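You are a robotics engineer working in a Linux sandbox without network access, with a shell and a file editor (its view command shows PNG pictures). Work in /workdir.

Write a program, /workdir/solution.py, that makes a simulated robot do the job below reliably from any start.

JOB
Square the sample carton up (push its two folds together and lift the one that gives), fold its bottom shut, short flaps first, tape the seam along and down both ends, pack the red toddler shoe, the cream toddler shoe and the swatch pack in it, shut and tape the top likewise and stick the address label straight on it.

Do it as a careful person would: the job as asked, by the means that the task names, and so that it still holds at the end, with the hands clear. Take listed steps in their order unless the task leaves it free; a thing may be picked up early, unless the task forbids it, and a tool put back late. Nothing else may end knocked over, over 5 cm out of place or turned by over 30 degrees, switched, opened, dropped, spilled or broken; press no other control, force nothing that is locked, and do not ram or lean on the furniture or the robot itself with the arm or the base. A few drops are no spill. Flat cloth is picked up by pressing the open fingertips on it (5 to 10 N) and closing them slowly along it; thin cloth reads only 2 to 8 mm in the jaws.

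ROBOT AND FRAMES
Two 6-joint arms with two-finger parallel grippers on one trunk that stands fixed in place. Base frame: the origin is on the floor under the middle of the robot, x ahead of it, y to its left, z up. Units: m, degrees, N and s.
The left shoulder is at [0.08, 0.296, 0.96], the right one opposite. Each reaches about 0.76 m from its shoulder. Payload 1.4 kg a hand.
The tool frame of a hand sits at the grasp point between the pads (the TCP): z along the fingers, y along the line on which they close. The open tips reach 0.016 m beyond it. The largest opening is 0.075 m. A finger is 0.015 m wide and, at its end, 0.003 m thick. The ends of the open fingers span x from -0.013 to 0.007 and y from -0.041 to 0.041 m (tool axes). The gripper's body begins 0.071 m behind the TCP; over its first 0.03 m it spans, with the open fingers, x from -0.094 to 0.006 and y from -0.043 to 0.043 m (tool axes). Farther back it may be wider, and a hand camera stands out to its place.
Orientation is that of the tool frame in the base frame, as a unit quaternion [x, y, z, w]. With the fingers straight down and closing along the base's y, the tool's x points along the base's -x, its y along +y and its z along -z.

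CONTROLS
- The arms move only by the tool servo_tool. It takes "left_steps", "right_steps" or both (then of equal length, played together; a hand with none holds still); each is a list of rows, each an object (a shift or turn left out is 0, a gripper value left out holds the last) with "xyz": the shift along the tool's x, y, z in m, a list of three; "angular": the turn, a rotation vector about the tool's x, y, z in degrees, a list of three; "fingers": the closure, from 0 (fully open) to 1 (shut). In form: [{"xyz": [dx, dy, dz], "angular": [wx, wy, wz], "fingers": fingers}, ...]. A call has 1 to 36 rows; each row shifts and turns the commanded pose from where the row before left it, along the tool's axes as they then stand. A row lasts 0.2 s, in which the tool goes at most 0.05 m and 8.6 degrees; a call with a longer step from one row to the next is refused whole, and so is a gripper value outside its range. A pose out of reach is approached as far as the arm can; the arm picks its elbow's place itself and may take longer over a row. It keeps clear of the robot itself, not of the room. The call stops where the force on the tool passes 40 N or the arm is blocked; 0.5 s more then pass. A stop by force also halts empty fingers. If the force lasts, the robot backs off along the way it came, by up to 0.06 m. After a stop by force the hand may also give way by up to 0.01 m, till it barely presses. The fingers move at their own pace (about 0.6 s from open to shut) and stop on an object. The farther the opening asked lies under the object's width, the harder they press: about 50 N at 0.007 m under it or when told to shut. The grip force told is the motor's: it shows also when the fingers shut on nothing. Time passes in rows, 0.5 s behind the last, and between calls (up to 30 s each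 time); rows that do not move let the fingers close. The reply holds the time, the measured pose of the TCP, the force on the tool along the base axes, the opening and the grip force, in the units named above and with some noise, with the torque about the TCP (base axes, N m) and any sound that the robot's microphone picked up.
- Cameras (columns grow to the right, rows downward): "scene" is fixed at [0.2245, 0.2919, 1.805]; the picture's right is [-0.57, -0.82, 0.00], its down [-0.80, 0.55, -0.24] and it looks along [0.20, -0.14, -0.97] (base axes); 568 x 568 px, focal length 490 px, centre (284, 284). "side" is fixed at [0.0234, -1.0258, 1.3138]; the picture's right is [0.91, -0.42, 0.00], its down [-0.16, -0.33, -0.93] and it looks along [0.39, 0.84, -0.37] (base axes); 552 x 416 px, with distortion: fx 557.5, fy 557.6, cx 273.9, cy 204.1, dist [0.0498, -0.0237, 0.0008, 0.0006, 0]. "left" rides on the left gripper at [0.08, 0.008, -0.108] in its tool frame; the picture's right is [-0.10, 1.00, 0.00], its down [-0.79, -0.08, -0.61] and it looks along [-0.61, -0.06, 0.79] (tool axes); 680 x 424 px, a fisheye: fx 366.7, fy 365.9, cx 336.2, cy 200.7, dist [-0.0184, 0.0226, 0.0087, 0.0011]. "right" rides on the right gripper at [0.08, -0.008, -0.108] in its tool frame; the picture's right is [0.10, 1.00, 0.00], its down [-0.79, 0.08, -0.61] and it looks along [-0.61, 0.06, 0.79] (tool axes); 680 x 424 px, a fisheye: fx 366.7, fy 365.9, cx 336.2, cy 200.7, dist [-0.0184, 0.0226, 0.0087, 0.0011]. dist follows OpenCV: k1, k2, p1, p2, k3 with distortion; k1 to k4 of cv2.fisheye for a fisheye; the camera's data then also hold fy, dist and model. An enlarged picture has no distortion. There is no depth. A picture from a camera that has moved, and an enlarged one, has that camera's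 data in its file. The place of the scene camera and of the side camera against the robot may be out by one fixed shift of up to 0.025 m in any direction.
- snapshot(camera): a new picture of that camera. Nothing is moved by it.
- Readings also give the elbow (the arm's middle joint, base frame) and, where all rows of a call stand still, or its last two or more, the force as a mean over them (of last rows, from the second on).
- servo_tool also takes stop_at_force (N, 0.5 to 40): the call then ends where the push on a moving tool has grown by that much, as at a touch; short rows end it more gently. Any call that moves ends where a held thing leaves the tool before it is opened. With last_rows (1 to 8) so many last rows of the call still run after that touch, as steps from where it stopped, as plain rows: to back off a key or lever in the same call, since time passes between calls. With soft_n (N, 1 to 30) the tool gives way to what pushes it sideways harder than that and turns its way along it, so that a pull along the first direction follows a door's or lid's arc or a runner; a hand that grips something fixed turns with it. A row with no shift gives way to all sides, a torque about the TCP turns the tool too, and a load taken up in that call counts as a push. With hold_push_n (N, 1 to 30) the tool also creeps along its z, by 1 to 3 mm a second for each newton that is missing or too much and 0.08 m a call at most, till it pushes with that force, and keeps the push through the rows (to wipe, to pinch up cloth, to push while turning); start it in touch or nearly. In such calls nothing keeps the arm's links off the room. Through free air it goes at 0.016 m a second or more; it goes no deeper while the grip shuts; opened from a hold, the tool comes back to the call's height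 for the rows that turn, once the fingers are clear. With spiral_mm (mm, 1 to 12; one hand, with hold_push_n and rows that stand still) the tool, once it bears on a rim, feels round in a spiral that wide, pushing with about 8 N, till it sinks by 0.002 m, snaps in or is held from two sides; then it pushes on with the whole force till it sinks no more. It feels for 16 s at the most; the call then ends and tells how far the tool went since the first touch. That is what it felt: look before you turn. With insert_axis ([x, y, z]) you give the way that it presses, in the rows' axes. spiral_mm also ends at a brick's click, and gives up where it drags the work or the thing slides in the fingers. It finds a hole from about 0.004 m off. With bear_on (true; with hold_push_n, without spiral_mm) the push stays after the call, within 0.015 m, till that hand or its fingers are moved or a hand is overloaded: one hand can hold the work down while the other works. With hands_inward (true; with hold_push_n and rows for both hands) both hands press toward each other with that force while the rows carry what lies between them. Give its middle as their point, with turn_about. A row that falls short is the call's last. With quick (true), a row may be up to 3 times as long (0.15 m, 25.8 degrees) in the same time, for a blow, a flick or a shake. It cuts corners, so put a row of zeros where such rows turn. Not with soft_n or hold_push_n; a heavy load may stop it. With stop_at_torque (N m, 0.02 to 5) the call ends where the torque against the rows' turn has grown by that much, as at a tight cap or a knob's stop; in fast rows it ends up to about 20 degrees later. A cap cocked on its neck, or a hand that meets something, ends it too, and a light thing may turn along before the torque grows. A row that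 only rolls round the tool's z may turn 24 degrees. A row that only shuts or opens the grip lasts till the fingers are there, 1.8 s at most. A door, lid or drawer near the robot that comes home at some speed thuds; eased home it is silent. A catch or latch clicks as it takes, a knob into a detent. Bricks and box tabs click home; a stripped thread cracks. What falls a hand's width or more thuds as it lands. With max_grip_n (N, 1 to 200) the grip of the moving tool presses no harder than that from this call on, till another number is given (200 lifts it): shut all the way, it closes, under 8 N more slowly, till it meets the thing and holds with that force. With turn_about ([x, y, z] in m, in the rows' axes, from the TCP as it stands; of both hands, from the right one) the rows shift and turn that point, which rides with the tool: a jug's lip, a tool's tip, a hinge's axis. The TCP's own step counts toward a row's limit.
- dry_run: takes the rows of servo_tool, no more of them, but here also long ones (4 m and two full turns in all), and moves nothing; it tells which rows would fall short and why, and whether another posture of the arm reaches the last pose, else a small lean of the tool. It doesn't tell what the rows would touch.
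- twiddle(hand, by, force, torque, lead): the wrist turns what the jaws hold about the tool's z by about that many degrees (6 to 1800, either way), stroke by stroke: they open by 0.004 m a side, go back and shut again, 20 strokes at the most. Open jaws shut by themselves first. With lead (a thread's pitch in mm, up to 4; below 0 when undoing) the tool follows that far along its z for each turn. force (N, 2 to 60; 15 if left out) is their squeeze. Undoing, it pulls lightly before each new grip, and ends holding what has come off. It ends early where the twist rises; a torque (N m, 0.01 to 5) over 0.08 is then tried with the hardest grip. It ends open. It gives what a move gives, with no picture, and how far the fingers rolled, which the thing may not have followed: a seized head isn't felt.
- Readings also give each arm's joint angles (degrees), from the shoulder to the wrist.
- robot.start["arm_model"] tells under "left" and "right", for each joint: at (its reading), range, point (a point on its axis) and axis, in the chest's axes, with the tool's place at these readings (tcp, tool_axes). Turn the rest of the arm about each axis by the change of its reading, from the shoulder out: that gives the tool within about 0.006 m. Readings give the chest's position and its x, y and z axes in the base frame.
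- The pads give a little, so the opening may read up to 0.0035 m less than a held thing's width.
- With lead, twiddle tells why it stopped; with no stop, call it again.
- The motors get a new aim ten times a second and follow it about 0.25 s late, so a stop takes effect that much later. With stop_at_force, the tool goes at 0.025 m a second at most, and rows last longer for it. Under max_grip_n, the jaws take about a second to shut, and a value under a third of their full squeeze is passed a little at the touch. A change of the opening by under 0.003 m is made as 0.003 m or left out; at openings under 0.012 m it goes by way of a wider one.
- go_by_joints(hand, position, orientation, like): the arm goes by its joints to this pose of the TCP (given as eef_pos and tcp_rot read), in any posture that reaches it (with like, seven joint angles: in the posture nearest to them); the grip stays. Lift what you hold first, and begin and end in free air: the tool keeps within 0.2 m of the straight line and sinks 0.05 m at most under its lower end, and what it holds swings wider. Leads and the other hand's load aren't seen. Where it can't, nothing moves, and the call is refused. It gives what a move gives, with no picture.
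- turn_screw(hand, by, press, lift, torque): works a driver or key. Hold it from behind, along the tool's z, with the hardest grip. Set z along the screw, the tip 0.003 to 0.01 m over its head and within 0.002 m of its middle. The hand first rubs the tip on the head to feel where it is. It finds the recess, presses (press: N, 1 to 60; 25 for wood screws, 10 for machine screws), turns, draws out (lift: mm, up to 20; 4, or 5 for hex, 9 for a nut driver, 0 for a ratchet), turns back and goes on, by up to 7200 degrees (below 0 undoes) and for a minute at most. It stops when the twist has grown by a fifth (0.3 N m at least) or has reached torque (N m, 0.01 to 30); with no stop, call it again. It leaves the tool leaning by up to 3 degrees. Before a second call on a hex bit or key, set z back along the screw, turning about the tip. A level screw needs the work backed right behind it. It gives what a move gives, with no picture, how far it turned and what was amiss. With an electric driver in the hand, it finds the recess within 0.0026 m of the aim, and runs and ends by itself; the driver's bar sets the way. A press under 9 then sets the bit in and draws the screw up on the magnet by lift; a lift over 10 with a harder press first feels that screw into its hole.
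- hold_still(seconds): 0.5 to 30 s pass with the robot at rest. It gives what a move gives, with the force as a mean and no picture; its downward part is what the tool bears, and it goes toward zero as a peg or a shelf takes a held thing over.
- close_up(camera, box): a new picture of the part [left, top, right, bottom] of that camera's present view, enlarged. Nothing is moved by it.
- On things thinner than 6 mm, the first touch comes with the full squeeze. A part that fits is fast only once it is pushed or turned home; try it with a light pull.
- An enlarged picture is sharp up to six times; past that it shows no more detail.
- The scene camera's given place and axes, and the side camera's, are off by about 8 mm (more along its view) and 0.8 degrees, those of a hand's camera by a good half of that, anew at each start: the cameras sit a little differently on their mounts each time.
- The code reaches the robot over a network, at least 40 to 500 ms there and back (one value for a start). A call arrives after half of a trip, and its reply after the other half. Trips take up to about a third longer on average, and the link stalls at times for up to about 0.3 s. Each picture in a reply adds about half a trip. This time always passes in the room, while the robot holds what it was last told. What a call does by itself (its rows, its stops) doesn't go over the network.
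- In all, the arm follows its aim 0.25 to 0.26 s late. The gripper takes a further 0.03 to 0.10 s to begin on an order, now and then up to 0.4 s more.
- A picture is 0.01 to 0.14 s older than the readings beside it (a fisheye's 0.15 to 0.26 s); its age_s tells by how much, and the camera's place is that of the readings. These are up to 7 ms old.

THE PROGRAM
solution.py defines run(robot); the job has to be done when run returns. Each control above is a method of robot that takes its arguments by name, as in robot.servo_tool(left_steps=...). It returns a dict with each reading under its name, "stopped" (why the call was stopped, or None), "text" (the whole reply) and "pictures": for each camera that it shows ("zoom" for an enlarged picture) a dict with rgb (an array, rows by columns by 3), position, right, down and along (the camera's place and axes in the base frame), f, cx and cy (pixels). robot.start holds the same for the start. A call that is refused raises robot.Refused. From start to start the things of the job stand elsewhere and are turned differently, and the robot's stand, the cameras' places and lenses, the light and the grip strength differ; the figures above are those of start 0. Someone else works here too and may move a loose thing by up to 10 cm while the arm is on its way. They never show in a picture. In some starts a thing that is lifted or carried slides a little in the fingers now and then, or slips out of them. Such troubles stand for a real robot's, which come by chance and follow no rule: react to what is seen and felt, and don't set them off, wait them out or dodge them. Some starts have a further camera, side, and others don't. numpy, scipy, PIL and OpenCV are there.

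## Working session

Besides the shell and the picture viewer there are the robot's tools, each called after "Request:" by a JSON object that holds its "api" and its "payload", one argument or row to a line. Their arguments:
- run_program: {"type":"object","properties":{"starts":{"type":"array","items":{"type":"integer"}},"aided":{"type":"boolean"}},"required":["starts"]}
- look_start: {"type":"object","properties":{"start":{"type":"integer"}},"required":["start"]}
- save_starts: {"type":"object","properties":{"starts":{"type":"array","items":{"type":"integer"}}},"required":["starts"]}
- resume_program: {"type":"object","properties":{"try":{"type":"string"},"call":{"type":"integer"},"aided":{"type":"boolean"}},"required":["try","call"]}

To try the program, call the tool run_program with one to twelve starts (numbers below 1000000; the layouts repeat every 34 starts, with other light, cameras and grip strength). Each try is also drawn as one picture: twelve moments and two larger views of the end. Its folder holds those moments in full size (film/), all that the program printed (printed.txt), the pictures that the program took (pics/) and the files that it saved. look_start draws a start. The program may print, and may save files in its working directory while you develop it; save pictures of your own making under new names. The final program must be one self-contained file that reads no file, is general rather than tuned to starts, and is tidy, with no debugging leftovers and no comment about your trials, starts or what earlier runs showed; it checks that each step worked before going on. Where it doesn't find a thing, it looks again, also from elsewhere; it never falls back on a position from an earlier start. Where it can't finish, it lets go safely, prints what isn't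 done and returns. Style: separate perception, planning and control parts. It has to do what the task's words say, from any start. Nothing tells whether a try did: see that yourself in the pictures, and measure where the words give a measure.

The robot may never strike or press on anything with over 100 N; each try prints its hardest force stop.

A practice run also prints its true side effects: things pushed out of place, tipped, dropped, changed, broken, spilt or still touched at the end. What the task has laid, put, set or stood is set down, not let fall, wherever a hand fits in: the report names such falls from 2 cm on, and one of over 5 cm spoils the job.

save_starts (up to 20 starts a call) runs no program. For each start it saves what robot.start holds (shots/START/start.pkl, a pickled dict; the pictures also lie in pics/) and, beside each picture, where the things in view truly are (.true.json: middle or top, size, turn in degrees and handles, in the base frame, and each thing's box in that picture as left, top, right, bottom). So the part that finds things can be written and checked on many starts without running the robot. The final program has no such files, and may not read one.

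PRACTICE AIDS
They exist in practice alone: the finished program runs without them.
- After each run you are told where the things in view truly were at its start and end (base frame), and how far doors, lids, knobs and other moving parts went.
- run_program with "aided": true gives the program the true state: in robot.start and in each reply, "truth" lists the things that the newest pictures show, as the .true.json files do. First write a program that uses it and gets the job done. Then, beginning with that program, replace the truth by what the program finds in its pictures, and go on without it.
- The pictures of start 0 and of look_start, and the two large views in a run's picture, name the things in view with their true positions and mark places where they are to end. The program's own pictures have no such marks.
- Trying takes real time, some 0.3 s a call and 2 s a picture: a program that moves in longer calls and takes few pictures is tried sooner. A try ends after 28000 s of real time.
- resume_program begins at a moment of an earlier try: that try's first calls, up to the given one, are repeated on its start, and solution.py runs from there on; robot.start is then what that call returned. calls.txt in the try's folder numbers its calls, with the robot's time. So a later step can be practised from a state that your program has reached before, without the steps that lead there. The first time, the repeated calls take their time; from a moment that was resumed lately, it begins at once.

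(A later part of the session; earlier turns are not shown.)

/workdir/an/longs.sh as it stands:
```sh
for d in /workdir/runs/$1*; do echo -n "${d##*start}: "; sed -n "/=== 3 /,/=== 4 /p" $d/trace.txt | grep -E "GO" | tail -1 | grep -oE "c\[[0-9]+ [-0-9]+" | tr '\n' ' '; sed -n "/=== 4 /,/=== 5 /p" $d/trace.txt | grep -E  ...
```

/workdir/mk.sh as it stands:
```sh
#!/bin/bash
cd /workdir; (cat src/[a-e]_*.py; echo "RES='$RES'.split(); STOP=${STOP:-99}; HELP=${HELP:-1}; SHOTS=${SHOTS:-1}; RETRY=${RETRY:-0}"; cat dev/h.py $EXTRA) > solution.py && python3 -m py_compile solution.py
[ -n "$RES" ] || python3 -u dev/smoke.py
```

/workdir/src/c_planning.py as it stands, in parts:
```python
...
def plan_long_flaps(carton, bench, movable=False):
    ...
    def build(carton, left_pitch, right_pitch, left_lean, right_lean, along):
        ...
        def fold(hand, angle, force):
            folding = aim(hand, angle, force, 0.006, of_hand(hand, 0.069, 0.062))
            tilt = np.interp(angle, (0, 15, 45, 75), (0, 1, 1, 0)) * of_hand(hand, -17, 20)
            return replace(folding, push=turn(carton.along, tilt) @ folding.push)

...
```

Request:
{"api": "resume_program", "payload": {
  "try": "085_start164",
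  "call": 81,
  "aided": true
}}

```text
start 164: the program ran to its end; ended at 237 s after 13 calls; force stops 0; side effects: parcel back bottom is still touched; parcel front bottom is still touched; picture: runs/091_start164/film.png
truly, at the start (base frame, m): toddler shoe middle [0.365, 0.424, 0.762], turned -171.0 degrees; sample carton inside top [0.454, 0.072, 0.828], turned -84.0 degrees; toddler shoe middle [0.415, 0.541, 0.763], turned -136.0 degrees; swatch pack middle [0.571, 0.497, 0.752], turned -94.0 degrees; address label middle [0.352, -0.316, 0.815], turned -72.0 degrees; label feeder middle [0.377, -0.308, 0.777], turned -72.0 degrees; sample carton right bottom flap middle [0.432, -0.137, 0.745], turned to -0.0 degrees (shut 90.0, open 0.0); sample carton back bottom flap middle [0.424, -0.103, 0.752], turned to 0.0 degrees (shut 90.0, open 0.0); cream jar middle [0.353, -0.706, 0.763], turned -86.0 degrees; sample carton back wall middle [0.518, -0.092, 0.752], turned to 178.0 degrees (shut 90.0, open 0.0); buffing brush middle [0.432, -0.736, 0.761], turned -82.0 degrees; red tape gun middle [0.439, 0.264, 0.769], turned 16.0 degrees
truly, at the end (base frame, m): sample carton middle [0.328, -0.056, 0.876], turned -85.0 degrees; toddler shoe middle [0.365, 0.424, 0.762], turned -171.0 degrees; sample carton inside top [0.415, -0.048, 0.921], turned -85.0 degrees; toddler shoe middle [0.415, 0.541, 0.763], turned -136.0 degrees; swatch pack middle [0.571, 0.497, 0.752], turned -94.0 degrees; address label middle [0.352, -0.316, 0.815], turned -72.0 degrees; sample carton back bottom flap middle [0.458, -0.041, 0.927], turned to 89.7 degrees (shut 90.0, open 0.0); sample carton front bottom flap middle [0.371, -0.052, 0.927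], turned to 90.7 degrees (shut 90.0, open 0.0); sample carton left bottom flap middle [0.408, 0.032, 0.917], turned to 97.6 degrees (shut 90.0, open 0.0); sample carton right bottom flap middle [0.421, -0.125, 0.916], turned to 99.7 degrees (shut 90.0, open 0.0); sample carton back wall middle [0.501, -0.037, 0.876], turned to 89.0 degrees (shut 90.0, open 0.0); sample carton right wall middle [0.425, -0.168, 0.876], turned to 91.0 degrees (shut 90.0, open 0.0); sample carton left wall middle [0.404, 0.075, 0.876], turned to 91.0 degrees (shut 90.0, open 0.0); sample carton back top flap middle [0.501, -0.037, 0.783], turned to -0.5 degrees (shut 90.0, open 0.0); sample carton front top flap middle [0.33, -0.055, 0.783], turned to 3.1 degrees (shut 90.0, open 0.0); sample carton left top flap middle [0.404, 0.075, 0.787], turned to 0.0 degrees (shut 90.0, open 0.0)
truly, parts that move: sample carton right bottom flap turns from 90 (shut) to 0 (open) degrees: -0 at the start, -0 to 99.7 on the way, 99.7 at the end; sample carton back bottom flap turns from 90 (shut) to 0 (open) degrees: 0 at the start, 0 to 89.7 on the way, 89.7 at the end; sample carton back wall turns from 90 (shut) to 0 (open) degrees: 178 at the start, 87.8 to 178 on the way, 89 at the end; sample carton left bottom flap turns from 90 (shut) to 0 (open) degrees: 97.7 at the start, 97.6 to 97.7 on the way, 97.6 at the end; sample carton left wall turns from 90 (shut) to 0 (open) degrees: 89.4 at the start, 89.4 to 92.2 on the way, 91 at the end; sample carton right wall turns from 90 (shut) to 0 (open) degrees: 89.4 at the start, 89.4 to 92.2 on the way, 91 at the end; sample carton front bottom flap turns from 90 (shut) to 0 (open) degrees: 0.2 at the start, 0.2 to 90.7 on the way, 90.7 at the end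; sample carton left top flap turns from 90 (shut) to 0 (open) degrees: 0 at the start, 0 to 0 on the way, 0 at the end
FAILED 4 fold the long bottom flaps GivenUp('x')
```

```bash
cd /workdir && cat runs/091_start164/trace.txt | cut -c1-130 | sed -n 4,15p
```

```text
 83  223s come.push_flaps.push_flaps l[2 1 1] r[-2 2 -2] c[414 -49 876] h-78 t-89 w89 b:97,99,0,1 t:0,-,0,0  
 84  224s settle.come.push_flaps   l[-1 -1 0] r[-2 1 0] c[414 -49 876] h-78 t-89 w89 b:97,99,0,1 t:0,-,0,0  
 85  226s push_flaps.fold          l[9 3 5] r[-8 -2 -1] c[405 -49 876] h-78 t-89 w89 b:97,99,3,6 t:0,-,1,0  
 86  227s push_flaps.fold          l[7 1 5]f3 r[-4 -2 1]f3 c[409 -48 876] h-80 t-89 w91 b:97,99,5,10 t:0,-,1,0  
 87  228s push_flaps.fold          l[2 -4 6]f5 r[5 1 8]f5 c[415 -46 876] h-83 t-89 w92 b:97,99,10,22 t:-,0,0,1  
 88  229s push_flaps.fold          l[2 -6 7]f8 r[8 2 15]f8 c[419 -45 876] h-85 t-89 w91 b:97,99,14,32 t:-,0,0,1  
 89  231s push_flaps.fold          l[5 -4 10]f8 r[-1 -1 13]f8 c[418 -45 876] h-84 t-89 w91 b:97,99,33,38 t:-,0,0,0  
 90  232s push_flaps.fold          l[9 -2 13]f8 r[-7 -2 9]f8 c[416 -46 876] h-84 t-89 w91 b:97,99,53,46 t:-,0,2,0  
 91  233s push_flaps.fold          l[15 1 15]f6 r[-13 -3 3]f7 c[415 -46 876] h-84 t-89 w91 b:97,99,73,54 t:0,-,2,0  
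 92  235s push_flaps.fold          l[3 -9 14]f6 r[-11 -3 -3]f6 c[412 -46 876] h-84 t-89 w91 b:97,99,90,66 t:0,-,5,-2  
 93  236s push_flaps.fold          l[0 -2 -2]f7 r[-6 -2 1]f7 c[415 -46 876] h-84 t-89 w91 b:97,99,90,89 t:0,-,3,0  
TROUBLE x
```

```bash
cd /workdir && sed -i 's/of_hand(hand, 0.069, 0.062))/of_hand(hand, 0.066, 0.062))/; s/of_hand(hand, -17, 20)/of_hand(hand, -16, 18)/' src/c_planning.py; STOP=5 HELP=0 SHOTS=0 RETRY=1 ./mk.sh
```

```text
smoke ok
```

Request:
{"api": "run_program", "payload": {
  "starts": [164,153,160,133,151,129,150,96,135,139],
  "aided": true
}}

```text
start 164: the program ran to its end; ended at 259 s after 94 calls; force stops 0; side effects: none; picture: runs/092_start164/film.png
truly, at the start (base frame, m): toddler shoe middle [0.365, 0.424, 0.762], turned -171.0 degrees; sample carton inside top [0.454, 0.072, 0.828], turned -84.0 degrees; toddler shoe middle [0.415, 0.541, 0.763], turned -136.0 degrees; swatch pack middle [0.571, 0.497, 0.752], turned -94.0 degrees; address label middle [0.352, -0.316, 0.815], turned -72.0 degrees; label feeder middle [0.377, -0.308, 0.777], turned -72.0 degrees; sample carton right bottom flap middle [0.432, -0.137, 0.745], turned to -0.0 degrees (shut 90.0, open 0.0); sample carton back bottom flap middle [0.424, -0.103, 0.752], turned to 0.0 degrees (shut 90.0, open 0.0); cream jar middle [0.353, -0.706, 0.763], turned -86.0 degrees; sample carton back wall middle [0.518, -0.092, 0.752], turned to 178.0 degrees (shut 90.0, open 0.0); buffing brush middle [0.432, -0.736, 0.761], turned -82.0 degrees; red tape gun middle [0.439, 0.264, 0.769], turned 16.0 degrees
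truly, at the end (base frame, m): sample carton middle [0.324, -0.054, 0.876], turned -85.0 degrees; toddler shoe middle [0.365, 0.424, 0.762], turned -171.0 degrees; sample carton inside top [0.41, -0.046, 0.921], turned -85.0 degrees; toddler shoe middle [0.415, 0.541, 0.763], turned -136.0 degrees; swatch pack middle [0.571, 0.497, 0.752], turned -94.0 degrees; address label middle [0.352, -0.316, 0.815], turned -72.0 degrees; label feeder middle [0.377, -0.308, 0.777], turned -72.0 degrees; cream jar middle [0.353, -0.706, 0.763], turned -86.0 degrees; red tape gun middle [0.439, 0.268, 0.769], turned 17.0 degrees; sample carton right wall middle [0.42, -0.167, 0.876], turned to 90.8 degrees (shut 90.0, open 0.0); cream jar middle [0.359, -0.786, 0.763], turned -86.0 degrees; buffing brush middle [0.432, -0.736, 0.761], turned -82.0 degrees; sample carton right bottom flap middle [0.416, -0.124, 0.917], turned to 98.4 degrees (shut 90.0, open 0.0)
truly, parts that move: sample carton right bottom flap turns from 90 (shut) to 0 (open) degrees: -0 at the start, -0 to 160.9 on the way, 98.4 at the end; sample carton back bottom flap turns from 90 (shut) to 0 (open) degrees: 0 at the start, -5.4 to 90.5 on the way, 53.5 at the end; sample carton back wall turns from 90 (shut) to 0 (open) degrees: 178 at the start, 45 to 178 on the way, 89.2 at the end; sample carton left bottom flap turns from 90 (shut) to 0 (open) degrees: 0 at the start, 0 to 156.7 on the way, 95.6 at the end; sample carton front bottom flap turns from 90 (shut) to 0 (open) degrees: 0 at the start, 0 to 90.6 on the way, 53.6 at the end; sample carton left wall turns from 90 (shut) to 0 (open) degrees: 2 at the start, 2 to 135 on the way, 90.8 at the end; sample carton left top flap turns from 90 (shut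) to 0 (open) degrees: 0 at the start, 0 to 0 on the way, 0 at the end; sample carton front top flap turns from 90 (shut) to 0 (open) degrees: 0 at the start, 0 to 3 on the way, 2.2 at the end
done 258.4

start 153: the program ran to its end; ended at 308 s after 109 calls; force stops 0; side effects: none; picture: runs/092_start153/film.png
truly, at the start (base frame, m): sample carton middle [0.408, -0.026, 0.742], turned -86.0 degrees; toddler shoe middle [0.495, 0.313, 0.762], turned -1.0 degrees; sample carton inside top [0.363, -0.029, 0.828], turned -86.0 degrees; toddler shoe middle [0.446, 0.435, 0.763], turned 82.0 degrees; swatch pack middle [0.62, 0.401, 0.752], turned 119.0 degrees; address label middle [0.393, -0.402, 0.815], turned -88.0 degrees; label feeder middle [0.419, -0.401, 0.777], turned -88.0 degrees; sample carton right bottom flap middle [0.334, -0.237, 0.745], turned to -0.0 degrees (shut 90.0, open 0.0); sample carton back bottom flap middle [0.327, -0.203, 0.752], turned to 0.0 degrees (shut 90.0, open 0.0); sample carton back wall middle [0.421, -0.195, 0.752], turned to 178.0 degrees (shut 90.0, open 0.0); sample carton right top flap middle [0.513, -0.224, 0.745], turned to -0.0 degrees (shut 90.0, open 0.0); sample carton back top flap middle [0.514, -0.188, 0.752], turned to 0.0 degrees (shut 90.0, open 0.0); cream jar middle [0.338, -0.776, 0.763], turned -92.0 degrees
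truly, at the end (base frame, m): sample carton middle [0.32, -0.096, 0.876], turned -86.0 degrees; toddler shoe middle [0.495, 0.313, 0.762], turned -1.0 degrees; sample carton inside top [0.406, -0.089, 0.921], turned -86.0 degrees; toddler shoe middle [0.446, 0.435, 0.763], turned 82.0 degrees; swatch pack middle [0.62, 0.401, 0.752], turned 119.0 degrees; address label middle [0.393, -0.402, 0.815], turned -88.0 degrees; label feeder middle [0.419, -0.401, 0.777], turned -88.0 degrees; sample carton right wall middle [0.416, -0.209, 0.876], turned to 91.0 degrees (shut 90.0, open 0.0); sample carton right bottom flap middle [0.412, -0.166, 0.918], turned to 97.5 degrees (shut 90.0, open 0.0); cream jar middle [0.338, -0.776, 0.763], turned -92.0 degrees; sample carton right top flap middle [0.416, -0.209, 0.787], turned to -0.0 degrees (shut 90.0, open 0.0); sample carton front bottom flap middle [0.355, -0.093, 0.953], turned to 53.5 degrees (shut 90.0, open 0.0)
truly, parts that move: sample carton right bottom flap turns from 90 (shut) to 0 (open) degrees: -0 at the start, -0 to 159.5 on the way, 97.5 at the end; sample carton back bottom flap turns from 90 (shut) to 0 (open) degrees: 0 at the start, -4.6 to 90.5 on the way, 53.5 at the end; sample carton back wall turns from 90 (shut) to 0 (open) degrees: 178 at the start, 45 to 178 on the way, 89 at the end; sample carton right top flap turns from 90 (shut) to 0 (open) degrees: -0 at the start, -0 to -0 on the way, -0 at the end; sample carton back top flap turns from 90 (shut) to 0 (open) degrees: 0 at the start, 0 to 0.7 on the way, 0.3 at the end; sample carton left bottom flap turns from 90 (shut) to 0 (open) degrees: 0 at the start, 0 to 157 on the way, 95.9 at the end; sample carton front bottom flap turns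 from 90 (shut) to 0 (open) degrees: 0 at the start, 0 to 90.6 on the way, 53.5 at the end; sample carton left wall turns from 90 (shut) to 0 (open) degrees: 2 at the start, 2 to 135 on the way, 91 at the end
done 307.5

start 160: the program ran to its end; ended at 357 s after 112 calls; force stops 0; side effects: none; picture: runs/092_start160/film.png
truly, at the start (base frame, m): toddler shoe middle [0.399, 0.356, 0.762], turned 9.0 degrees; sample carton inside top [0.46, 0.056, 0.828], turned -83.0 degrees; toddler shoe middle [0.345, 0.504, 0.763], turned -35.0 degrees; swatch pack middle [0.511, 0.423, 0.752], turned 116.0 degrees; address label middle [0.516, -0.33, 0.815], turned -83.0 degrees; red tape gun middle [0.496, 0.251, 0.769], turned 17.0 degrees; label feeder middle [0.542, -0.327, 0.777], turned -83.0 degrees; sample carton right bottom flap middle [0.44, -0.153, 0.745], turned to -0.0 degrees (shut 90.0, open 0.0); sample carton back bottom flap middle [0.432, -0.118, 0.752], turned to 0.0 degrees (shut 90.0, open 0.0); sample carton left bottom flap middle [0.411, 0.086, 0.749], turned to 0.0 degrees (shut 90.0, open 0.0); sample carton left wall middle [0.501, 0.096, 0.749], turned to 2.0 degrees (shut 90.0, open 0.0); sample carton front bottom flap middle [0.411, 0.05, 0.742], turned to 0.0 degrees (shut 90.0, open 0.0); sample carton back wall middle [0.525, -0.107, 0.752], turned to 178.0 degrees (shut 90.0, open 0.0); cream jar middle [0.466, -0.734, 0.763], turned -83.0 degrees; sample carton left top flap middle [0.59, 0.107, 0.749], turned to 0.0 degrees (shut 90.0, open 0.0)
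truly, at the end (base frame, m): sample carton middle [0.347, -0.065, 0.876], turned -90.0 degrees; toddler shoe middle [0.399, 0.356, 0.762], turned 9.0 degrees; sample carton inside top [0.434, -0.065, 0.921], turned -90.0 degrees; toddler shoe middle [0.345, 0.504, 0.763], turned -35.0 degrees; swatch pack middle [0.511, 0.423, 0.752], turned 116.0 degrees; address label middle [0.516, -0.33, 0.815], turned -83.0 degrees; sample carton right wall middle [0.434, -0.188, 0.876], turned to 88.6 degrees (shut 90.0, open 0.0); sample carton right bottom flap middle [0.435, -0.146, 0.916], turned to 100.3 degrees (shut 90.0, open 0.0); cream jar middle [0.466, -0.734, 0.763], turned -83.0 degrees; label feeder middle [0.542, -0.327, 0.777], turned -83.0 degrees; sample carton right top flap middle [0.434, -0.188, 0.787], turned to -0.0 degrees (shut 90.0, open 0.0)
truly, parts that move: sample carton right bottom flap turns from 90 (shut) to 0 (open) degrees: -0 at the start, -0 to 164.1 on the way, 100.3 at the end; sample carton back bottom flap turns from 90 (shut) to 0 (open) degrees: 0 at the start, -6.4 to 90.4 on the way, 53.5 at the end; sample carton left bottom flap turns from 90 (shut) to 0 (open) degrees: 0 at the start, 0 to 155.7 on the way, 94.9 at the end; sample carton left wall turns from 90 (shut) to 0 (open) degrees: 2 at the start, 2 to 135 on the way, 88.6 at the end; sample carton front bottom flap turns from 90 (shut) to 0 (open) degrees: 0 at the start, 0 to 90.6 on the way, 53.4 at the end; sample carton back wall turns from 90 (shut) to 0 (open) degrees: 178 at the start, 45 to 178 on the way, 91.4 at the end; sample carton left top flap turns from 90 (shut) to 0 (open) degrees: 0 at the start, 0 to 0 on the way, -0 at the end; sample carton front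 top flap turns from 90 (shut) to 0 (open) degrees: 0 at the start, -3.4 to 6.8 on the way, 0.8 at the end
Trying again: a flap does not go down.
done 355.3

start 133: the program ran to its end; ended at 309 s after 100 calls; force stops 0; side effects: none; picture: runs/092_start133/film.png
truly, at the start (base frame, m): toddler shoe middle [0.406, 0.334, 0.762], turned -8.0 degrees; sample carton inside top [0.413, -0.036, 0.828], turned -101.0 degrees; toddler shoe middle [0.682, 0.405, 0.763], turned -156.0 degrees; swatch pack middle [0.449, 0.512, 0.752], turned 17.0 degrees; address label middle [0.491, -0.445, 0.815], turned -73.0 degrees; red tape gun middle [0.484, 0.177, 0.769], turned 10.0 degrees; sample carton right bottom flap middle [0.33, -0.229, 0.745], turned to -0.0 degrees (shut 90.0, open 0.0); label feeder middle [0.516, -0.438, 0.777], turned -73.0 degrees; sample carton right wall middle [0.419, -0.246, 0.745], turned to 2.0 degrees (shut 90.0, open 0.0); sample carton back bottom flap middle [0.333, -0.194, 0.752], turned to 0.0 degrees (shut 90.0, open 0.0); sample carton left bottom flap middle [0.374, 0.007, 0.749], turned to 0.0 degrees (shut 90.0, open 0.0); sample carton back wall middle [0.425, -0.211, 0.752], turned to 178.0 degrees (shut 90.0, open 0.0); sample carton front bottom flap middle [0.364, -0.027, 0.742], turned to 0.0 degrees (shut 90.0, open 0.0); sample carton left wall middle [0.463, -0.009, 0.749], turned to 2.0 degrees (shut 90.0, open 0.0); sample carton back top flap middle [0.517, -0.228, 0.752], turned to 0.0 degrees (shut 90.0, open 0.0); cream jar middle [0.306, -0.783, 0.763], turned -92.0 degrees
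truly, at the end (base frame, m): sample carton middle [0.309, -0.104, 0.876], turned -86.0 degrees; toddler shoe middle [0.406, 0.334, 0.762], turned -8.0 degrees; sample carton inside top [0.395, -0.098, 0.921], turned -86.0 degrees; toddler shoe middle [0.682, 0.405, 0.763], turned -156.0 degrees; swatch pack middle [0.449, 0.512, 0.752], turned 17.0 degrees; address label middle [0.491, -0.445, 0.815], turned -73.0 degrees; sample carton right wall middle [0.403, -0.219, 0.876], turned to 90.5 degrees (shut 90.0, open 0.0); sample carton right bottom flap middle [0.4, -0.177, 0.916], turned to 100.1 degrees (shut 90.0, open 0.0); label feeder middle [0.516, -0.438, 0.777], turned -73.0 degrees; cream jar middle [0.306, -0.783, 0.763], turned -92.0 degrees; sample carton right top flap middle [0.403, -0.219, 0.787], turned to -0.0 degrees (shut 90.0, open 0.0); sample carton front bottom flap middle [0.343, -0.102, 0.953], turned to 53.4 degrees (shut 90.0, open 0.0)
truly, parts that move: sample carton right bottom flap turns from 90 (shut) to 0 (open) degrees: -0 at the start, -0 to 163.7 on the way, 100.1 at the end; sample carton right wall turns from 90 (shut) to 0 (open) degrees: 2 at the start, 2 to 135 on the way, 90.5 at the end; sample carton back bottom flap turns from 90 (shut) to 0 (open) degrees: 0 at the start, -6.9 to 86.5 on the way, 50.9 at the end; sample carton left bottom flap turns from 90 (shut) to 0 (open) degrees: 0 at the start, 0 to 148.7 on the way, 90.6 at the end; sample carton back wall turns from 90 (shut) to 0 (open) degrees: 178 at the start, 45 to 178 on the way, 89.5 at the end; sample carton front bottom flap turns from 90 (shut) to 0 (open) degrees: 0 at the start, 0 to 90.3 on the way, 53.4 at the end; sample carton left wall turns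 from 90 (shut) to 0 (open) degrees: 2 at the start, 2 to 135 on the way, 90.5 at the end; sample carton back top flap turns from 90 (shut) to 0 (open) degrees: 0 at the start, -2.1 to 0.8 on the way, -0.7 at the end
done 308.4

start 151: the program ran to its end; ended at 293 s after 103 calls; force stops 0; side effects: none; picture: runs/092_start151/film.png
truly, at the start (base frame, m): toddler shoe middle [0.651, 0.368, 0.762], turned 7.0 degrees; sample carton inside top [0.323, -0.037, 0.828], turned -79.0 degrees; toddler shoe middle [0.297, 0.407, 0.763], turned 74.0 degrees; swatch pack middle [0.397, 0.338, 0.752], turned 37.0 degrees; address label middle [0.434, -0.396, 0.815], turned -118.0 degrees; sample carton left bottom flap middle [0.272, -0.011, 0.749], turned to 0.0 degrees (shut 90.0, open 0.0); sample carton front bottom flap middle [0.275, -0.046, 0.742], turned to 0.0 degrees (shut 90.0, open 0.0); red tape gun middle [0.445, 0.153, 0.769], turned 7.0 degrees; sample carton left wall middle [0.36, 0.005, 0.749], turned to 2.0 degrees (shut 90.0, open 0.0); sample carton back bottom flap middle [0.306, -0.213, 0.752], turned to 0.0 degrees (shut 90.0, open 0.0); sample carton left top flap middle [0.449, 0.022, 0.749], turned to 0.0 degrees (shut 90.0, open 0.0); sample carton back wall middle [0.399, -0.196, 0.752], turned to 178.0 degrees (shut 90.0, open 0.0); sample carton front top flap middle [0.459, -0.012, 0.742], turned to 0.0 degrees (shut 90.0, open 0.0); sample carton right bottom flap middle [0.317, -0.247, 0.745], turned to -0.0 degrees (shut 90.0, open 0.0); sample carton right wall middle [0.405, -0.231, 0.745], turned to 2.0 degrees (shut 90.0, open 0.0); sample carton back top flap middle [0.491, -0.179, 0.752], turned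 to 0.0 degrees (shut 90.0, open 0.0)
truly, at the end (base frame, m): sample carton middle [0.307, -0.108, 0.876], turned -85.0 degrees; toddler shoe middle [0.651, 0.368, 0.762], turned 7.0 degrees; sample carton inside top [0.393, -0.1, 0.921], turned -85.0 degrees; toddler shoe middle [0.297, 0.407, 0.763], turned 74.0 degrees; swatch pack middle [0.397, 0.338, 0.752], turned 37.0 degrees; address label middle [0.434, -0.396, 0.815], turned -118.0 degrees; label feeder middle [0.457, -0.408, 0.777], turned -118.0 degrees; sample carton right wall middle [0.404, -0.219, 0.876], turned to 92.1 degrees (shut 90.0, open 0.0); sample carton right bottom flap middle [0.398, -0.176, 0.917], turned to 98.3 degrees (shut 90.0, open 0.0); cream jar middle [0.241, -0.803, 0.763], turned -93.0 degrees; sample carton right top flap middle [0.404, -0.219, 0.787], turned to 0.0 degrees (shut 90.0, open 0.0); sample carton front bottom flap middle [0.342, -0.105, 0.953], turned to 53.5 degrees (shut 90.0, open 0.0)
truly, parts that move: sample carton left bottom flap turns from 90 (shut) to 0 (open) degrees: 0 at the start, 0 to 158.3 on the way, 96.6 at the end; sample carton front bottom flap turns from 90 (shut) to 0 (open) degrees: 0 at the start, 0 to 90.5 on the way, 53.5 at the end; sample carton left wall turns from 90 (shut) to 0 (open) degrees: 2 at the start, 2 to 135 on the way, 92.1 at the end; sample carton back bottom flap turns from 90 (shut) to 0 (open) degrees: 0 at the start, -11.5 to 90.4 on the way, 53.4 at the end; sample carton left top flap turns from 90 (shut) to 0 (open) degrees: 0 at the start, 0 to 0 on the way, 0 at the end; sample carton back wall turns from 90 (shut) to 0 (open) degrees: 178 at the start, 45 to 178 on the way, 87.9 at the end; sample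 carton front top flap turns from 90 (shut) to 0 (open) degrees: 0 at the start, 0 to 1.3 on the way, 0.9 at the end; sample carton right bottom flap turns from 90 (shut) to 0 (open) degrees: -0 at the start, -0 to 160.9 on the way, 98.3 at the end
done 292.7

start 129: the program ran to its end; ended at 525 s after 162 calls; force stops 0; side effects: none; picture: runs/092_start129/film.png
truly, at the start (base frame, m): sample carton middle [0.443, 0.054, 0.742], turned -80.0 degrees; toddler shoe middle [0.359, 0.35, 0.762], turned 5.0 degrees; sample carton inside top [0.399, 0.047, 0.828], turned -80.0 degrees; toddler shoe middle [0.312, 0.502, 0.763], turned 77.0 degrees; swatch pack middle [0.59, 0.419, 0.752], turned -163.0 degrees; address label middle [0.479, -0.322, 0.815], turned -87.0 degrees; sample carton front bottom flap middle [0.351, 0.038, 0.742], turned to 0.0 degrees (shut 90.0, open 0.0); sample carton left bottom flap middle [0.349, 0.073, 0.749], turned to 0.0 degrees (shut 90.0, open 0.0); sample carton back bottom flap middle [0.381, -0.129, 0.752], turned to 0.0 degrees (shut 90.0, open 0.0); sample carton right bottom flap middle [0.391, -0.163, 0.745], turned to -0.0 degrees (shut 90.0, open 0.0); sample carton left wall middle [0.437, 0.089, 0.749], turned to 2.0 degrees (shut 90.0, open 0.0); sample carton back wall middle [0.473, -0.113, 0.752], turned to 178.0 degrees (shut 90.0, open 0.0); sample carton right wall middle [0.48, -0.148, 0.745], turned to 2.0 degrees (shut 90.0, open 0.0); red tape gun middle [0.448, 0.237, 0.769], turned 13.0 degrees; sample carton front top flap middle [0.536, 0.071, 0.742], turned to 0.0 degrees (shut 90.0, open 0.0); sample carton left top flap middle [0.526, 0.105, 0.749], turned to 0.0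 degrees (shut 90.0, open 0.0)
truly, at the end (base frame, m): sample carton middle [0.365, -0.077, 0.876], turned -82.0 degrees; toddler shoe middle [0.359, 0.35, 0.762], turned 5.0 degrees; sample carton inside top [0.451, -0.064, 0.921], turned -82.0 degrees; toddler shoe middle [0.312, 0.502, 0.763], turned 77.0 degrees; swatch pack middle [0.59, 0.419, 0.752], turned -163.0 degrees; address label middle [0.479, -0.322, 0.815], turned -87.0 degrees; sample carton front bottom flap middle [0.399, -0.072, 0.953], turned to 53.4 degrees (shut 90.0, open 0.0); sample carton back bottom flap middle [0.503, -0.063, 0.953], turned to 53.5 degrees (shut 90.0, open 0.0); sample carton left bottom flap middle [0.438, 0.01, 0.921], turned to 92.9 degrees (shut 90.0, open 0.0); sample carton right bottom flap middle [0.465, -0.146, 0.916], turned to 99.8 degrees (shut 90.0, open 0.0); sample carton back wall middle [0.538, -0.058, 0.876], turned to 92.3 degrees (shut 90.0, open 0.0); sample carton right wall middle [0.469, -0.188, 0.876], turned to 87.7 degrees (shut 90.0, open 0.0); sample carton left wall middle [0.434, 0.053, 0.876], turned to 87.7 degrees (shut 90.0, open 0.0); sample carton front top flap middle [0.367, -0.077, 0.783], turned to 2.2 degrees (shut 90.0, open 0.0); sample carton back top flap middle [0.538, -0.058, 0.783], turned to -0.1 degrees (shut 90.0, open 0.0); sample carton right top flap middle [0.469, -0.188, 0.787], turned to -0.0 degrees (shut 90.0, open 0.0)
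truly, parts that move: sample carton front bottom flap turns from 90 (shut) to 0 (open) degrees: 0 at the start, 0 to 90.3 on the way, 53.4 at the end; sample carton left bottom flap turns from 90 (shut) to 0 (open) degrees: 0 at the start, 0 to 152.5 on the way, 92.9 at the end; sample carton back bottom flap turns from 90 (shut) to 0 (open) degrees: 0 at the start, -3.8 to 90.5 on the way, 53.5 at the end; sample carton right bottom flap turns from 90 (shut) to 0 (open) degrees: -0 at the start, -0.1 to 163.3 on the way, 99.8 at the end; sample carton left wall turns from 90 (shut) to 0 (open) degrees: 2 at the start, 2 to 135 on the way, 87.7 at the end; sample carton back wall turns from 90 (shut) to 0 (open) degrees: 178 at the start, 45 to 178 on the way, 92.3 at the end; sample carton right wall turns from 90 (shut) to 0 (open) degrees: 2 at the start, 2 to 135 on the way, 87.7 at the end; sample carton front top flap turns from 90 (shut) to 0 (open) degrees: 0 at the start, -4.8 to 3 on the way, 2.2 at the end
Trying again: a long flap stands up again.
done 522.8

start 150: the program ran to its end; ended at 617 s after 217 calls; force stops 0; side effects: parcel is still touched; parcel front bottom is still touched; picture: runs/092_start150/film.png
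truly, at the start (base frame, m): toddler shoe middle [0.439, 0.289, 0.762], turned -5.0 degrees; sample carton inside top [0.427, -0.017, 0.828], turned -97.0 degrees; toddler shoe middle [0.572, 0.35, 0.763], turned 166.0 degrees; swatch pack middle [0.427, 0.465, 0.752], turned 52.0 degrees; address label middle [0.39, -0.406, 0.815], turned -97.0 degrees; label feeder middle [0.415, -0.409, 0.777], turned -97.0 degrees; sample carton right bottom flap middle [0.358, -0.215, 0.745], turned to -0.0 degrees (shut 90.0, open 0.0); sample carton back bottom flap middle [0.358, -0.18, 0.752], turned to 0.0 degrees (shut 90.0, open 0.0); sample carton back wall middle [0.451, -0.191, 0.752], turned to 178.0 degrees (shut 90.0, open 0.0); cream jar middle [0.245, -0.786, 0.763], turned -97.0 degrees; sample carton back top flap middle [0.544, -0.203, 0.752], turned to 0.0 degrees (shut 90.0, open 0.0); buffing brush middle [0.318, -0.83, 0.761], turned -93.0 degrees
truly, at the end (base frame, m): sample carton middle [0.412, -0.011, 0.872], turned -121.0 degrees; toddler shoe middle [0.439, 0.289, 0.762], turned -5.0 degrees; sample carton inside top [0.486, -0.054, 0.919], turned -121.0 degrees; toddler shoe middle [0.572, 0.35, 0.763], turned 166.0 degrees; swatch pack middle [0.427, 0.465, 0.752], turned 52.0 degrees; address label middle [0.39, -0.406, 0.815], turned -97.0 degrees; sample carton front bottom flap middle [0.439, -0.026, 0.952], turned to 49.4 degrees (shut 90.0, open 0.0); sample carton back bottom flap middle [0.538, -0.086, 0.962], turned to 35.0 degrees (shut 90.0, open 0.0); sample carton right bottom flap middle [0.445, -0.124, 0.912], turned to 101.9 degrees (shut 90.0, open 0.0); sample carton left bottom flap middle [0.525, 0.013, 0.917], turned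 to 95.2 degrees (shut 90.0, open 0.0); sample carton back wall middle [0.561, -0.1, 0.876], turned to 90.5 degrees (shut 90.0, open 0.0); sample carton right wall middle [0.425, -0.16, 0.874], turned to 89.5 degrees (shut 90.0, open 0.0); sample carton left wall middle [0.548, 0.05, 0.874], turned to 89.5 degrees (shut 90.0, open 0.0); sample carton front top flap middle [0.401, -0.004, 0.781], turned to -20.2 degrees (shut 90.0, open 0.0); sample carton back top flap middle [0.561, -0.1, 0.783], turned to 2.3 degrees (shut 90.0, open 0.0); sample carton right top flap middle [0.426, -0.161, 0.785], turned to 0.1 degrees (shut 90.0, open 0.0)
truly, parts that move: sample carton right bottom flap turns from 90 (shut) to 0 (open) degrees: -0 at the start, -0 to 168.5 on the way, 101.9 at the end; sample carton back bottom flap turns from 90 (shut) to 0 (open) degrees: 0 at the start, -5.1 to 35.1 on the way, 35 at the end; sample carton back wall turns from 90 (shut) to 0 (open) degrees: 178 at the start, 45 to 178 on the way, 90.5 at the end; sample carton back top flap turns from 90 (shut) to 0 (open) degrees: 0 at the start, -3.2 to 10.9 on the way, 2.3 at the end; sample carton left bottom flap turns from 90 (shut) to 0 (open) degrees: 0 at the start, 0 to 157.3 on the way, 95.2 at the end; sample carton front bottom flap turns from 90 (shut) to 0 (open) degrees: 0 at the start, 0 to 64.3 on the way, 49.4 at the end; sample carton left wall turns from 90 (shut) to 0 (open) degrees: 2 at the start, 2 to 135 on the way, 89.5 at the end; sample carton left top flap turns from 90 (shut) to 0 (open) degrees: 0 at the start, 0 to 0 on the way, -0 at the end
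Trying again: a flap does not go down.
Trying again: a long flap stands up again.
Trying again: a flap does not go down.
Trying again: a flap does not go down.
Trying again: a flap does not go down.
Trying again: a flap does not go down.
Trying again: a flap does not go down.
FAILED 4 fold the long bottom flaps GivenUp(Trouble('a flap does not go down'))

start 96: the program ran to its end; ended at 332 s after 114 calls; force stops 0; side effects: none; picture: runs/092_start96/film.png
truly, at the start (base frame, m): toddler shoe middle [0.365, 0.424, 0.762], turned -171.0 degrees; sample carton inside top [0.454, 0.072, 0.828], turned -84.0 degrees; toddler shoe middle [0.415, 0.541, 0.763], turned -136.0 degrees; swatch pack middle [0.571, 0.497, 0.752], turned -94.0 degrees; address label middle [0.352, -0.316, 0.815], turned -72.0 degrees; label feeder middle [0.377, -0.308, 0.777], turned -72.0 degrees; sample carton right bottom flap middle [0.432, -0.137, 0.745], turned to -0.0 degrees (shut 90.0, open 0.0); sample carton back bottom flap middle [0.424, -0.103, 0.752], turned to 0.0 degrees (shut 90.0, open 0.0); cream jar middle [0.353, -0.706, 0.763], turned -86.0 degrees; red tape gun middle [0.439, 0.264, 0.769], turned 16.0 degrees; sample carton back wall middle [0.518, -0.092, 0.752], turned to 178.0 degrees (shut 90.0, open 0.0); buffing brush middle [0.432, -0.736, 0.761], turned -82.0 degrees
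truly, at the end (base frame, m): sample carton middle [0.371, -0.064, 0.876], turned -112.0 degrees; toddler shoe middle [0.365, 0.424, 0.762], turned -171.0 degrees; sample carton inside top [0.451, -0.097, 0.921], turned -112.0 degrees; toddler shoe middle [0.415, 0.541, 0.763], turned -136.0 degrees; swatch pack middle [0.571, 0.497, 0.752], turned -94.0 degrees; address label middle [0.352, -0.316, 0.815], turned -72.0 degrees; label feeder middle [0.377, -0.308, 0.777], turned -72.0 degrees; cream jar middle [0.353, -0.706, 0.763], turned -86.0 degrees; sample carton right wall middle [0.405, -0.213, 0.876], turned to 87.9 degrees (shut 90.0, open 0.0); sample carton right bottom flap middle [0.422, -0.173, 0.916], turned to 99.4 degrees (shut 90.0, open 0.0); red tape gun middle [0.439, 0.268, 0.769], turned 18.0 degrees; sample carton right top flap middle [0.405, -0.212, 0.787], turned to -0.0 degrees (shut 90.0, open 0.0); cream jar middle [0.359, -0.786, 0.763], turned -86.0 degrees; buffing brush middle [0.432, -0.736, 0.761], turned -82.0 degrees
truly, parts that move: sample carton right bottom flap turns from 90 (shut) to 0 (open) degrees: -0 at the start, -0 to 162.7 on the way, 99.4 at the end; sample carton back bottom flap turns from 90 (shut) to 0 (open) degrees: 0 at the start, -5.2 to 90.5 on the way, 53.5 at the end; sample carton back wall turns from 90 (shut) to 0 (open) degrees: 178 at the start, 45 to 178 on the way, 92.1 at the end; sample carton left bottom flap turns from 90 (shut) to 0 (open) degrees: 0 at the start, 0 to 157.8 on the way, 96.2 at the end; sample carton front bottom flap turns from 90 (shut) to 0 (open) degrees: 0 at the start, -0.8 to 90.4 on the way, 53.4 at the end; sample carton left wall turns from 90 (shut) to 0 (open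) degrees: 2 at the start, 2 to 135 on the way, 87.9 at the end; sample carton left top flap turns from 90 (shut) to 0 (open) degrees: 0 at the start, 0 to 0 on the way, -0 at the end; sample carton front top flap turns from 90 (shut) to 0 (open) degrees: 0 at the start, -5 to 2.3 on the way, 2.2 at the end
Trying again: a long flap stands up again.
done 331.4

start 135: the program ran to its end; ended at 307 s after 103 calls; force stops 0; side effects: none; picture: runs/092_start135/film.png
truly, at the start (base frame, m): toddler shoe middle [0.411, 0.279, 0.762], turned -3.0 degrees; sample carton inside top [0.409, -0.027, 0.828], turned -95.0 degrees; toddler shoe middle [0.394, 0.431, 0.763], turned 3.0 degrees; swatch pack middle [0.647, 0.357, 0.752], turned 126.0 degrees; address label middle [0.384, -0.416, 0.815], turned -95.0 degrees; label feeder middle [0.41, -0.418, 0.777], turned -95.0 degrees; red tape gun middle [0.484, 0.156, 0.769], turned 5.0 degrees; sample carton left bottom flap middle [0.367, 0.012, 0.749], turned to 0.0 degrees (shut 90.0, open 0.0); sample carton right bottom flap middle [0.345, -0.227, 0.745], turned to -0.0 degrees (shut 90.0, open 0.0); sample carton front bottom flap middle [0.36, -0.022, 0.742], turned to 0.0 degrees (shut 90.0, open 0.0); sample carton left wall middle [0.456, 0.004, 0.749], turned to 2.0 degrees (shut 90.0, open 0.0); sample carton back bottom flap middle [0.345, -0.192, 0.752], turned to 0.0 degrees (shut 90.0, open 0.0); sample carton back wall middle [0.438, -0.2, 0.752], turned to 178.0 degrees (shut 90.0, open 0.0); sample carton left top flap middle [0.546, -0.004, 0.749], turned to 0.0 degrees (shut 90.0, open 0.0); sample carton back top flap middle [0.532, -0.208, 0.752], turned to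 0.0 degrees (shut 90.0, open 0.0); sample carton front top flap middle [0.547, -0.039, 0.742], turned to 0.0 degrees (shut 90.0, open 0.0)
truly, at the end (base frame, m): sample carton middle [0.315, -0.104, 0.876], turned -94.0 degrees; toddler shoe middle [0.411, 0.279, 0.762], turned -3.0 degrees; sample carton inside top [0.402, -0.11, 0.921], turned -94.0 degrees; toddler shoe middle [0.394, 0.431, 0.763], turned 3.0 degrees; swatch pack middle [0.647, 0.357, 0.752], turned 126.0 degrees; address label middle [0.384, -0.416, 0.815], turned -95.0 degrees; label feeder middle [0.41, -0.418, 0.777], turned -95.0 degrees; sample carton right wall middle [0.394, -0.229, 0.876], turned to 91.3 degrees (shut 90.0, open 0.0); sample carton right bottom flap middle [0.396, -0.187, 0.915], turned to 100.8 degrees (shut 90.0, open 0.0); sample carton right top flap middle [0.394, -0.229, 0.787], turned to -0.0 degrees (shut 90.0, open 0.0); sample carton front bottom flap middle [0.35, -0.106, 0.953], turned to 53.5 degrees (shut 90.0, open 0.0); cream jar middle [0.252, -0.801, 0.763], turned -95.0 degrees; sample carton back bottom flap middle [0.454, -0.109, 0.953], turned to 53.4 degrees (shut 90.0, open 0.0)
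truly, parts that move: sample carton left bottom flap turns from 90 (shut) to 0 (open) degrees: 0 at the start, 0 to 153.8 on the way, 94 at the end; sample carton right bottom flap turns from 90 (shut) to 0 (open) degrees: -0 at the start, -0 to 164.8 on the way, 100.8 at the end; sample carton front bottom flap turns from 90 (shut) to 0 (open) degrees: 0 at the start, 0 to 90.5 on the way, 53.5 at the end; sample carton left wall turns from 90 (shut) to 0 (open) degrees: 2 at the start, 2 to 135 on the way, 91.3 at the end; sample carton back bottom flap turns from 90 (shut) to 0 (open) degrees: 0 at the start, -5.7 to 90.4 on the way, 53.4 at the end; sample carton back wall turns from 90 (shut) to 0 (open) degrees: 178 at the start, 45 to 178 on the way, 88.7 at the end; sample carton left top flap turns from 90 (shut) to 0 (open) degrees: 0 at the start, 0 to 0 on the way, -0 at the end; sample carton back top flap turns from 90 (shut) to 0 (open) degrees: 0 at the start, -1.5 to 1.3 on the way, -0.6 at the end
done 305.7

start 139: the program ran to its end; ended at 510 s after 179 calls; force stops 0; side effects: none; picture: runs/092_start139/film.png
truly, at the start (base frame, m): toddler shoe middle [0.345, 0.248, 0.762], turned -1.0 degrees; sample carton inside top [0.494, -0.042, 0.828], turned -179.0 degrees; toddler shoe middle [0.402, 0.392, 0.763], turned -99.0 degrees; swatch pack middle [0.49, 0.267, 0.752], turned -94.0 degrees; address label middle [0.343, -0.448, 0.815], turned -93.0 degrees; label feeder middle [0.369, -0.45, 0.777], turned -93.0 degrees; red tape gun middle [0.423, 0.127, 0.769], turned 7.0 degrees; sample carton back bottom flap middle [0.324, 0.005, 0.752], turned to 0.0 degrees (shut 90.0, open 0.0); sample carton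 back wall middle [0.325, -0.088, 0.752], turned to 178.0 degrees (shut 90.0, open 0.0); sample carton front bottom flap middle [0.494, 0.007, 0.742], turned to 0.0 degrees (shut 90.0, open 0.0); sample carton left bottom flap middle [0.529, 0.004, 0.749], turned to 0.0 degrees (shut 90.0, open 0.0); sample carton back top flap middle [0.326, -0.182, 0.752], turned to 0.0 degrees (shut 90.0, open 0.0); sample carton right top flap middle [0.291, -0.179, 0.745], turned to -0.0 degrees (shut 90.0, open 0.0); sample carton left wall middle [0.53, -0.086, 0.749], turned to 2.0 degrees (shut 90.0, open 0.0); sample carton front top flap middle [0.496, -0.18, 0.742], turned to 0.0 degrees (shut 90.0, open 0.0); sample carton left top flap middle [0.531, -0.176, 0.749], turned to 0.0 degrees (shut 90.0, open 0.0)
truly, at the end (base frame, m): sample carton middle [0.231, -0.058, 0.876], turned -105.0 degrees; toddler shoe middle [0.345, 0.248, 0.762], turned -1.0 degrees; sample carton inside top [0.314, -0.081, 0.921], turned -105.0 degrees; toddler shoe middle [0.402, 0.392, 0.763], turned -99.0 degrees; swatch pack middle [0.49, 0.267, 0.752], turned -94.0 degrees; address label middle [0.343, -0.448, 0.815], turned -93.0 degrees; label feeder middle [0.369, -0.45, 0.777], turned -93.0 degrees; sample carton right wall middle [0.281, -0.202, 0.876], turned to 87.9 degrees (shut 90.0, open 0.0); sample carton right bottom flap middle [0.294, -0.161, 0.92], turned to 94.4 degrees (shut 90.0, open 0.0); sample carton right top flap middle [0.281, -0.202, 0.787], turned to -0.1 degrees (shut 90.0, open 0.0); sample carton back bottom flap middle [0.363, -0.101, 0.953], turned to 53.4 degrees (shut 90.0, open 0.0); cream jar middle [0.225, -0.838, 0.763], turned -93.0 degrees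; sample carton front bottom flap middle [0.264, -0.068, 0.953], turned to 53.5 degrees (shut 90.0, open 0.0)
truly, parts that move: sample carton back bottom flap turns from 90 (shut) to 0 (open) degrees: 0 at the start, -2.7 to 90.4 on the way, 53.4 at the end; sample carton back wall turns from 90 (shut) to 0 (open) degrees: 178 at the start, 45 to 178 on the way, 92.1 at the end; sample carton front bottom flap turns from 90 (shut) to 0 (open) degrees: 0 at the start, 0 to 90.5 on the way, 53.5 at the end; sample carton left bottom flap turns from 90 (shut) to 0 (open) degrees: 0 at the start, 0 to 163.6 on the way, 99.6 at the end; sample carton back top flap turns from 90 (shut) to 0 (open) degrees: 0 at the start, -4.8 to 6.6 on the way, 2.4 at the end; sample carton right top flap turns from 90 (shut) to 0 (open) degrees: -0 at the start, -0.1 to -0 on the way, -0.1 at the end; sample carton left wall turns from 90 (shut) to 0 (open) degrees: 2 at the start, 2 to 135 on the way, 87.9 at the end; sample carton front top flap turns from 90 (shut) to 0 (open) degrees: 0 at the start, -6.3 to 7.2 on the way, -0.5 at the end
Trying again: a long flap stands up again.
Trying again: a long flap stands up again.
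Trying again: a long flap stands up again.
done 509.3
```

```bash
cd /workdir && bash an/longs.sh 092
```

```text
129: c[404 -77 139 WORK l[12 1 2]f7 r[7 8 15]f7 c[458 -69] h-81 t-89 b:92,99,5,35  142 GO b:92,99,5,35  !! a long flap stands up again. 
133: c[403 -96  93 WORK l[1 -2 1]f7 r[-7 -2 -5]f7 c[393 -97] h-86 t-89 b:90,100,90,82   96 GO b:90,100,53,50  
135: c[408 -106  96 WORK l[4 -3 3]f7 r[-4 0 -1]f7 c[402 -106] h-93 t-89 b:94,100,90,88   99 GO b:94,100,53,53  
139: c[381 -144 102 WORK l[19 2 3]f7 r[9 6 19]f7 c[428 -155] h-105 t-89 b:99,99,11,39  105 GO b:99,94,11,39  !! a long flap stands up again. 
150: c[379 -111  88 WORK l[11 -8 2]f7 r[17 8 23]f7 c[433 -137] h-116 t-89 b:96,103,2,34  !! a flap does not go down. 105 GO b:95,102,35,34  
151: c[389 -99  96 WORK l[3 0 -2]f7 r[-6 -3 0]f7 c[393 -97] h-84 t-89 b:96,98,90,90   99 GO b:96,98,53,53  
153: c[405 -86 102 WORK l[-2 1 -1]f7 r[0 -3 -1]f7 c[407 -87] h-85 t-89 b:95,97,90,90  105 GO b:95,97,53,53  
160: c[416 -62  84 WORK l[1 -2 2]f7 r[-28 -7 -19]f7 c[409 -64] h-86 t-89 b:95,100,90,48  !! a flap does not go down. 108 GO b:94,100,53,53  
164: c[411 -47  87 WORK l[1 -2 -2]f7 r[0 -2 1]f7 c[410 -46] h-85 t-89 b:95,98,90,90   90 GO b:95,98,53,53  
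96: c[409 -83  88 WORK l[17 -6 3]f7 r[8 10 19]f7 c[460 -103] h-109 t-89 b:96,99,6,34   91 GO b:96,99,11,34  !! a long flap stands up again. 
```

```bash
cd /workdir && cp bak/src_c21a/*.py src/ && cat src/[a-e]_*.py > solution.py && cmp solution.py runs/086_start175/solution.py && echo same && wc solution.py && (cd an && python3 lint.py; true)
```

```text
same
  2897  16973 148460 solution.py
Counter({130: 70, 140: 12, 150: 1}) 2897
```

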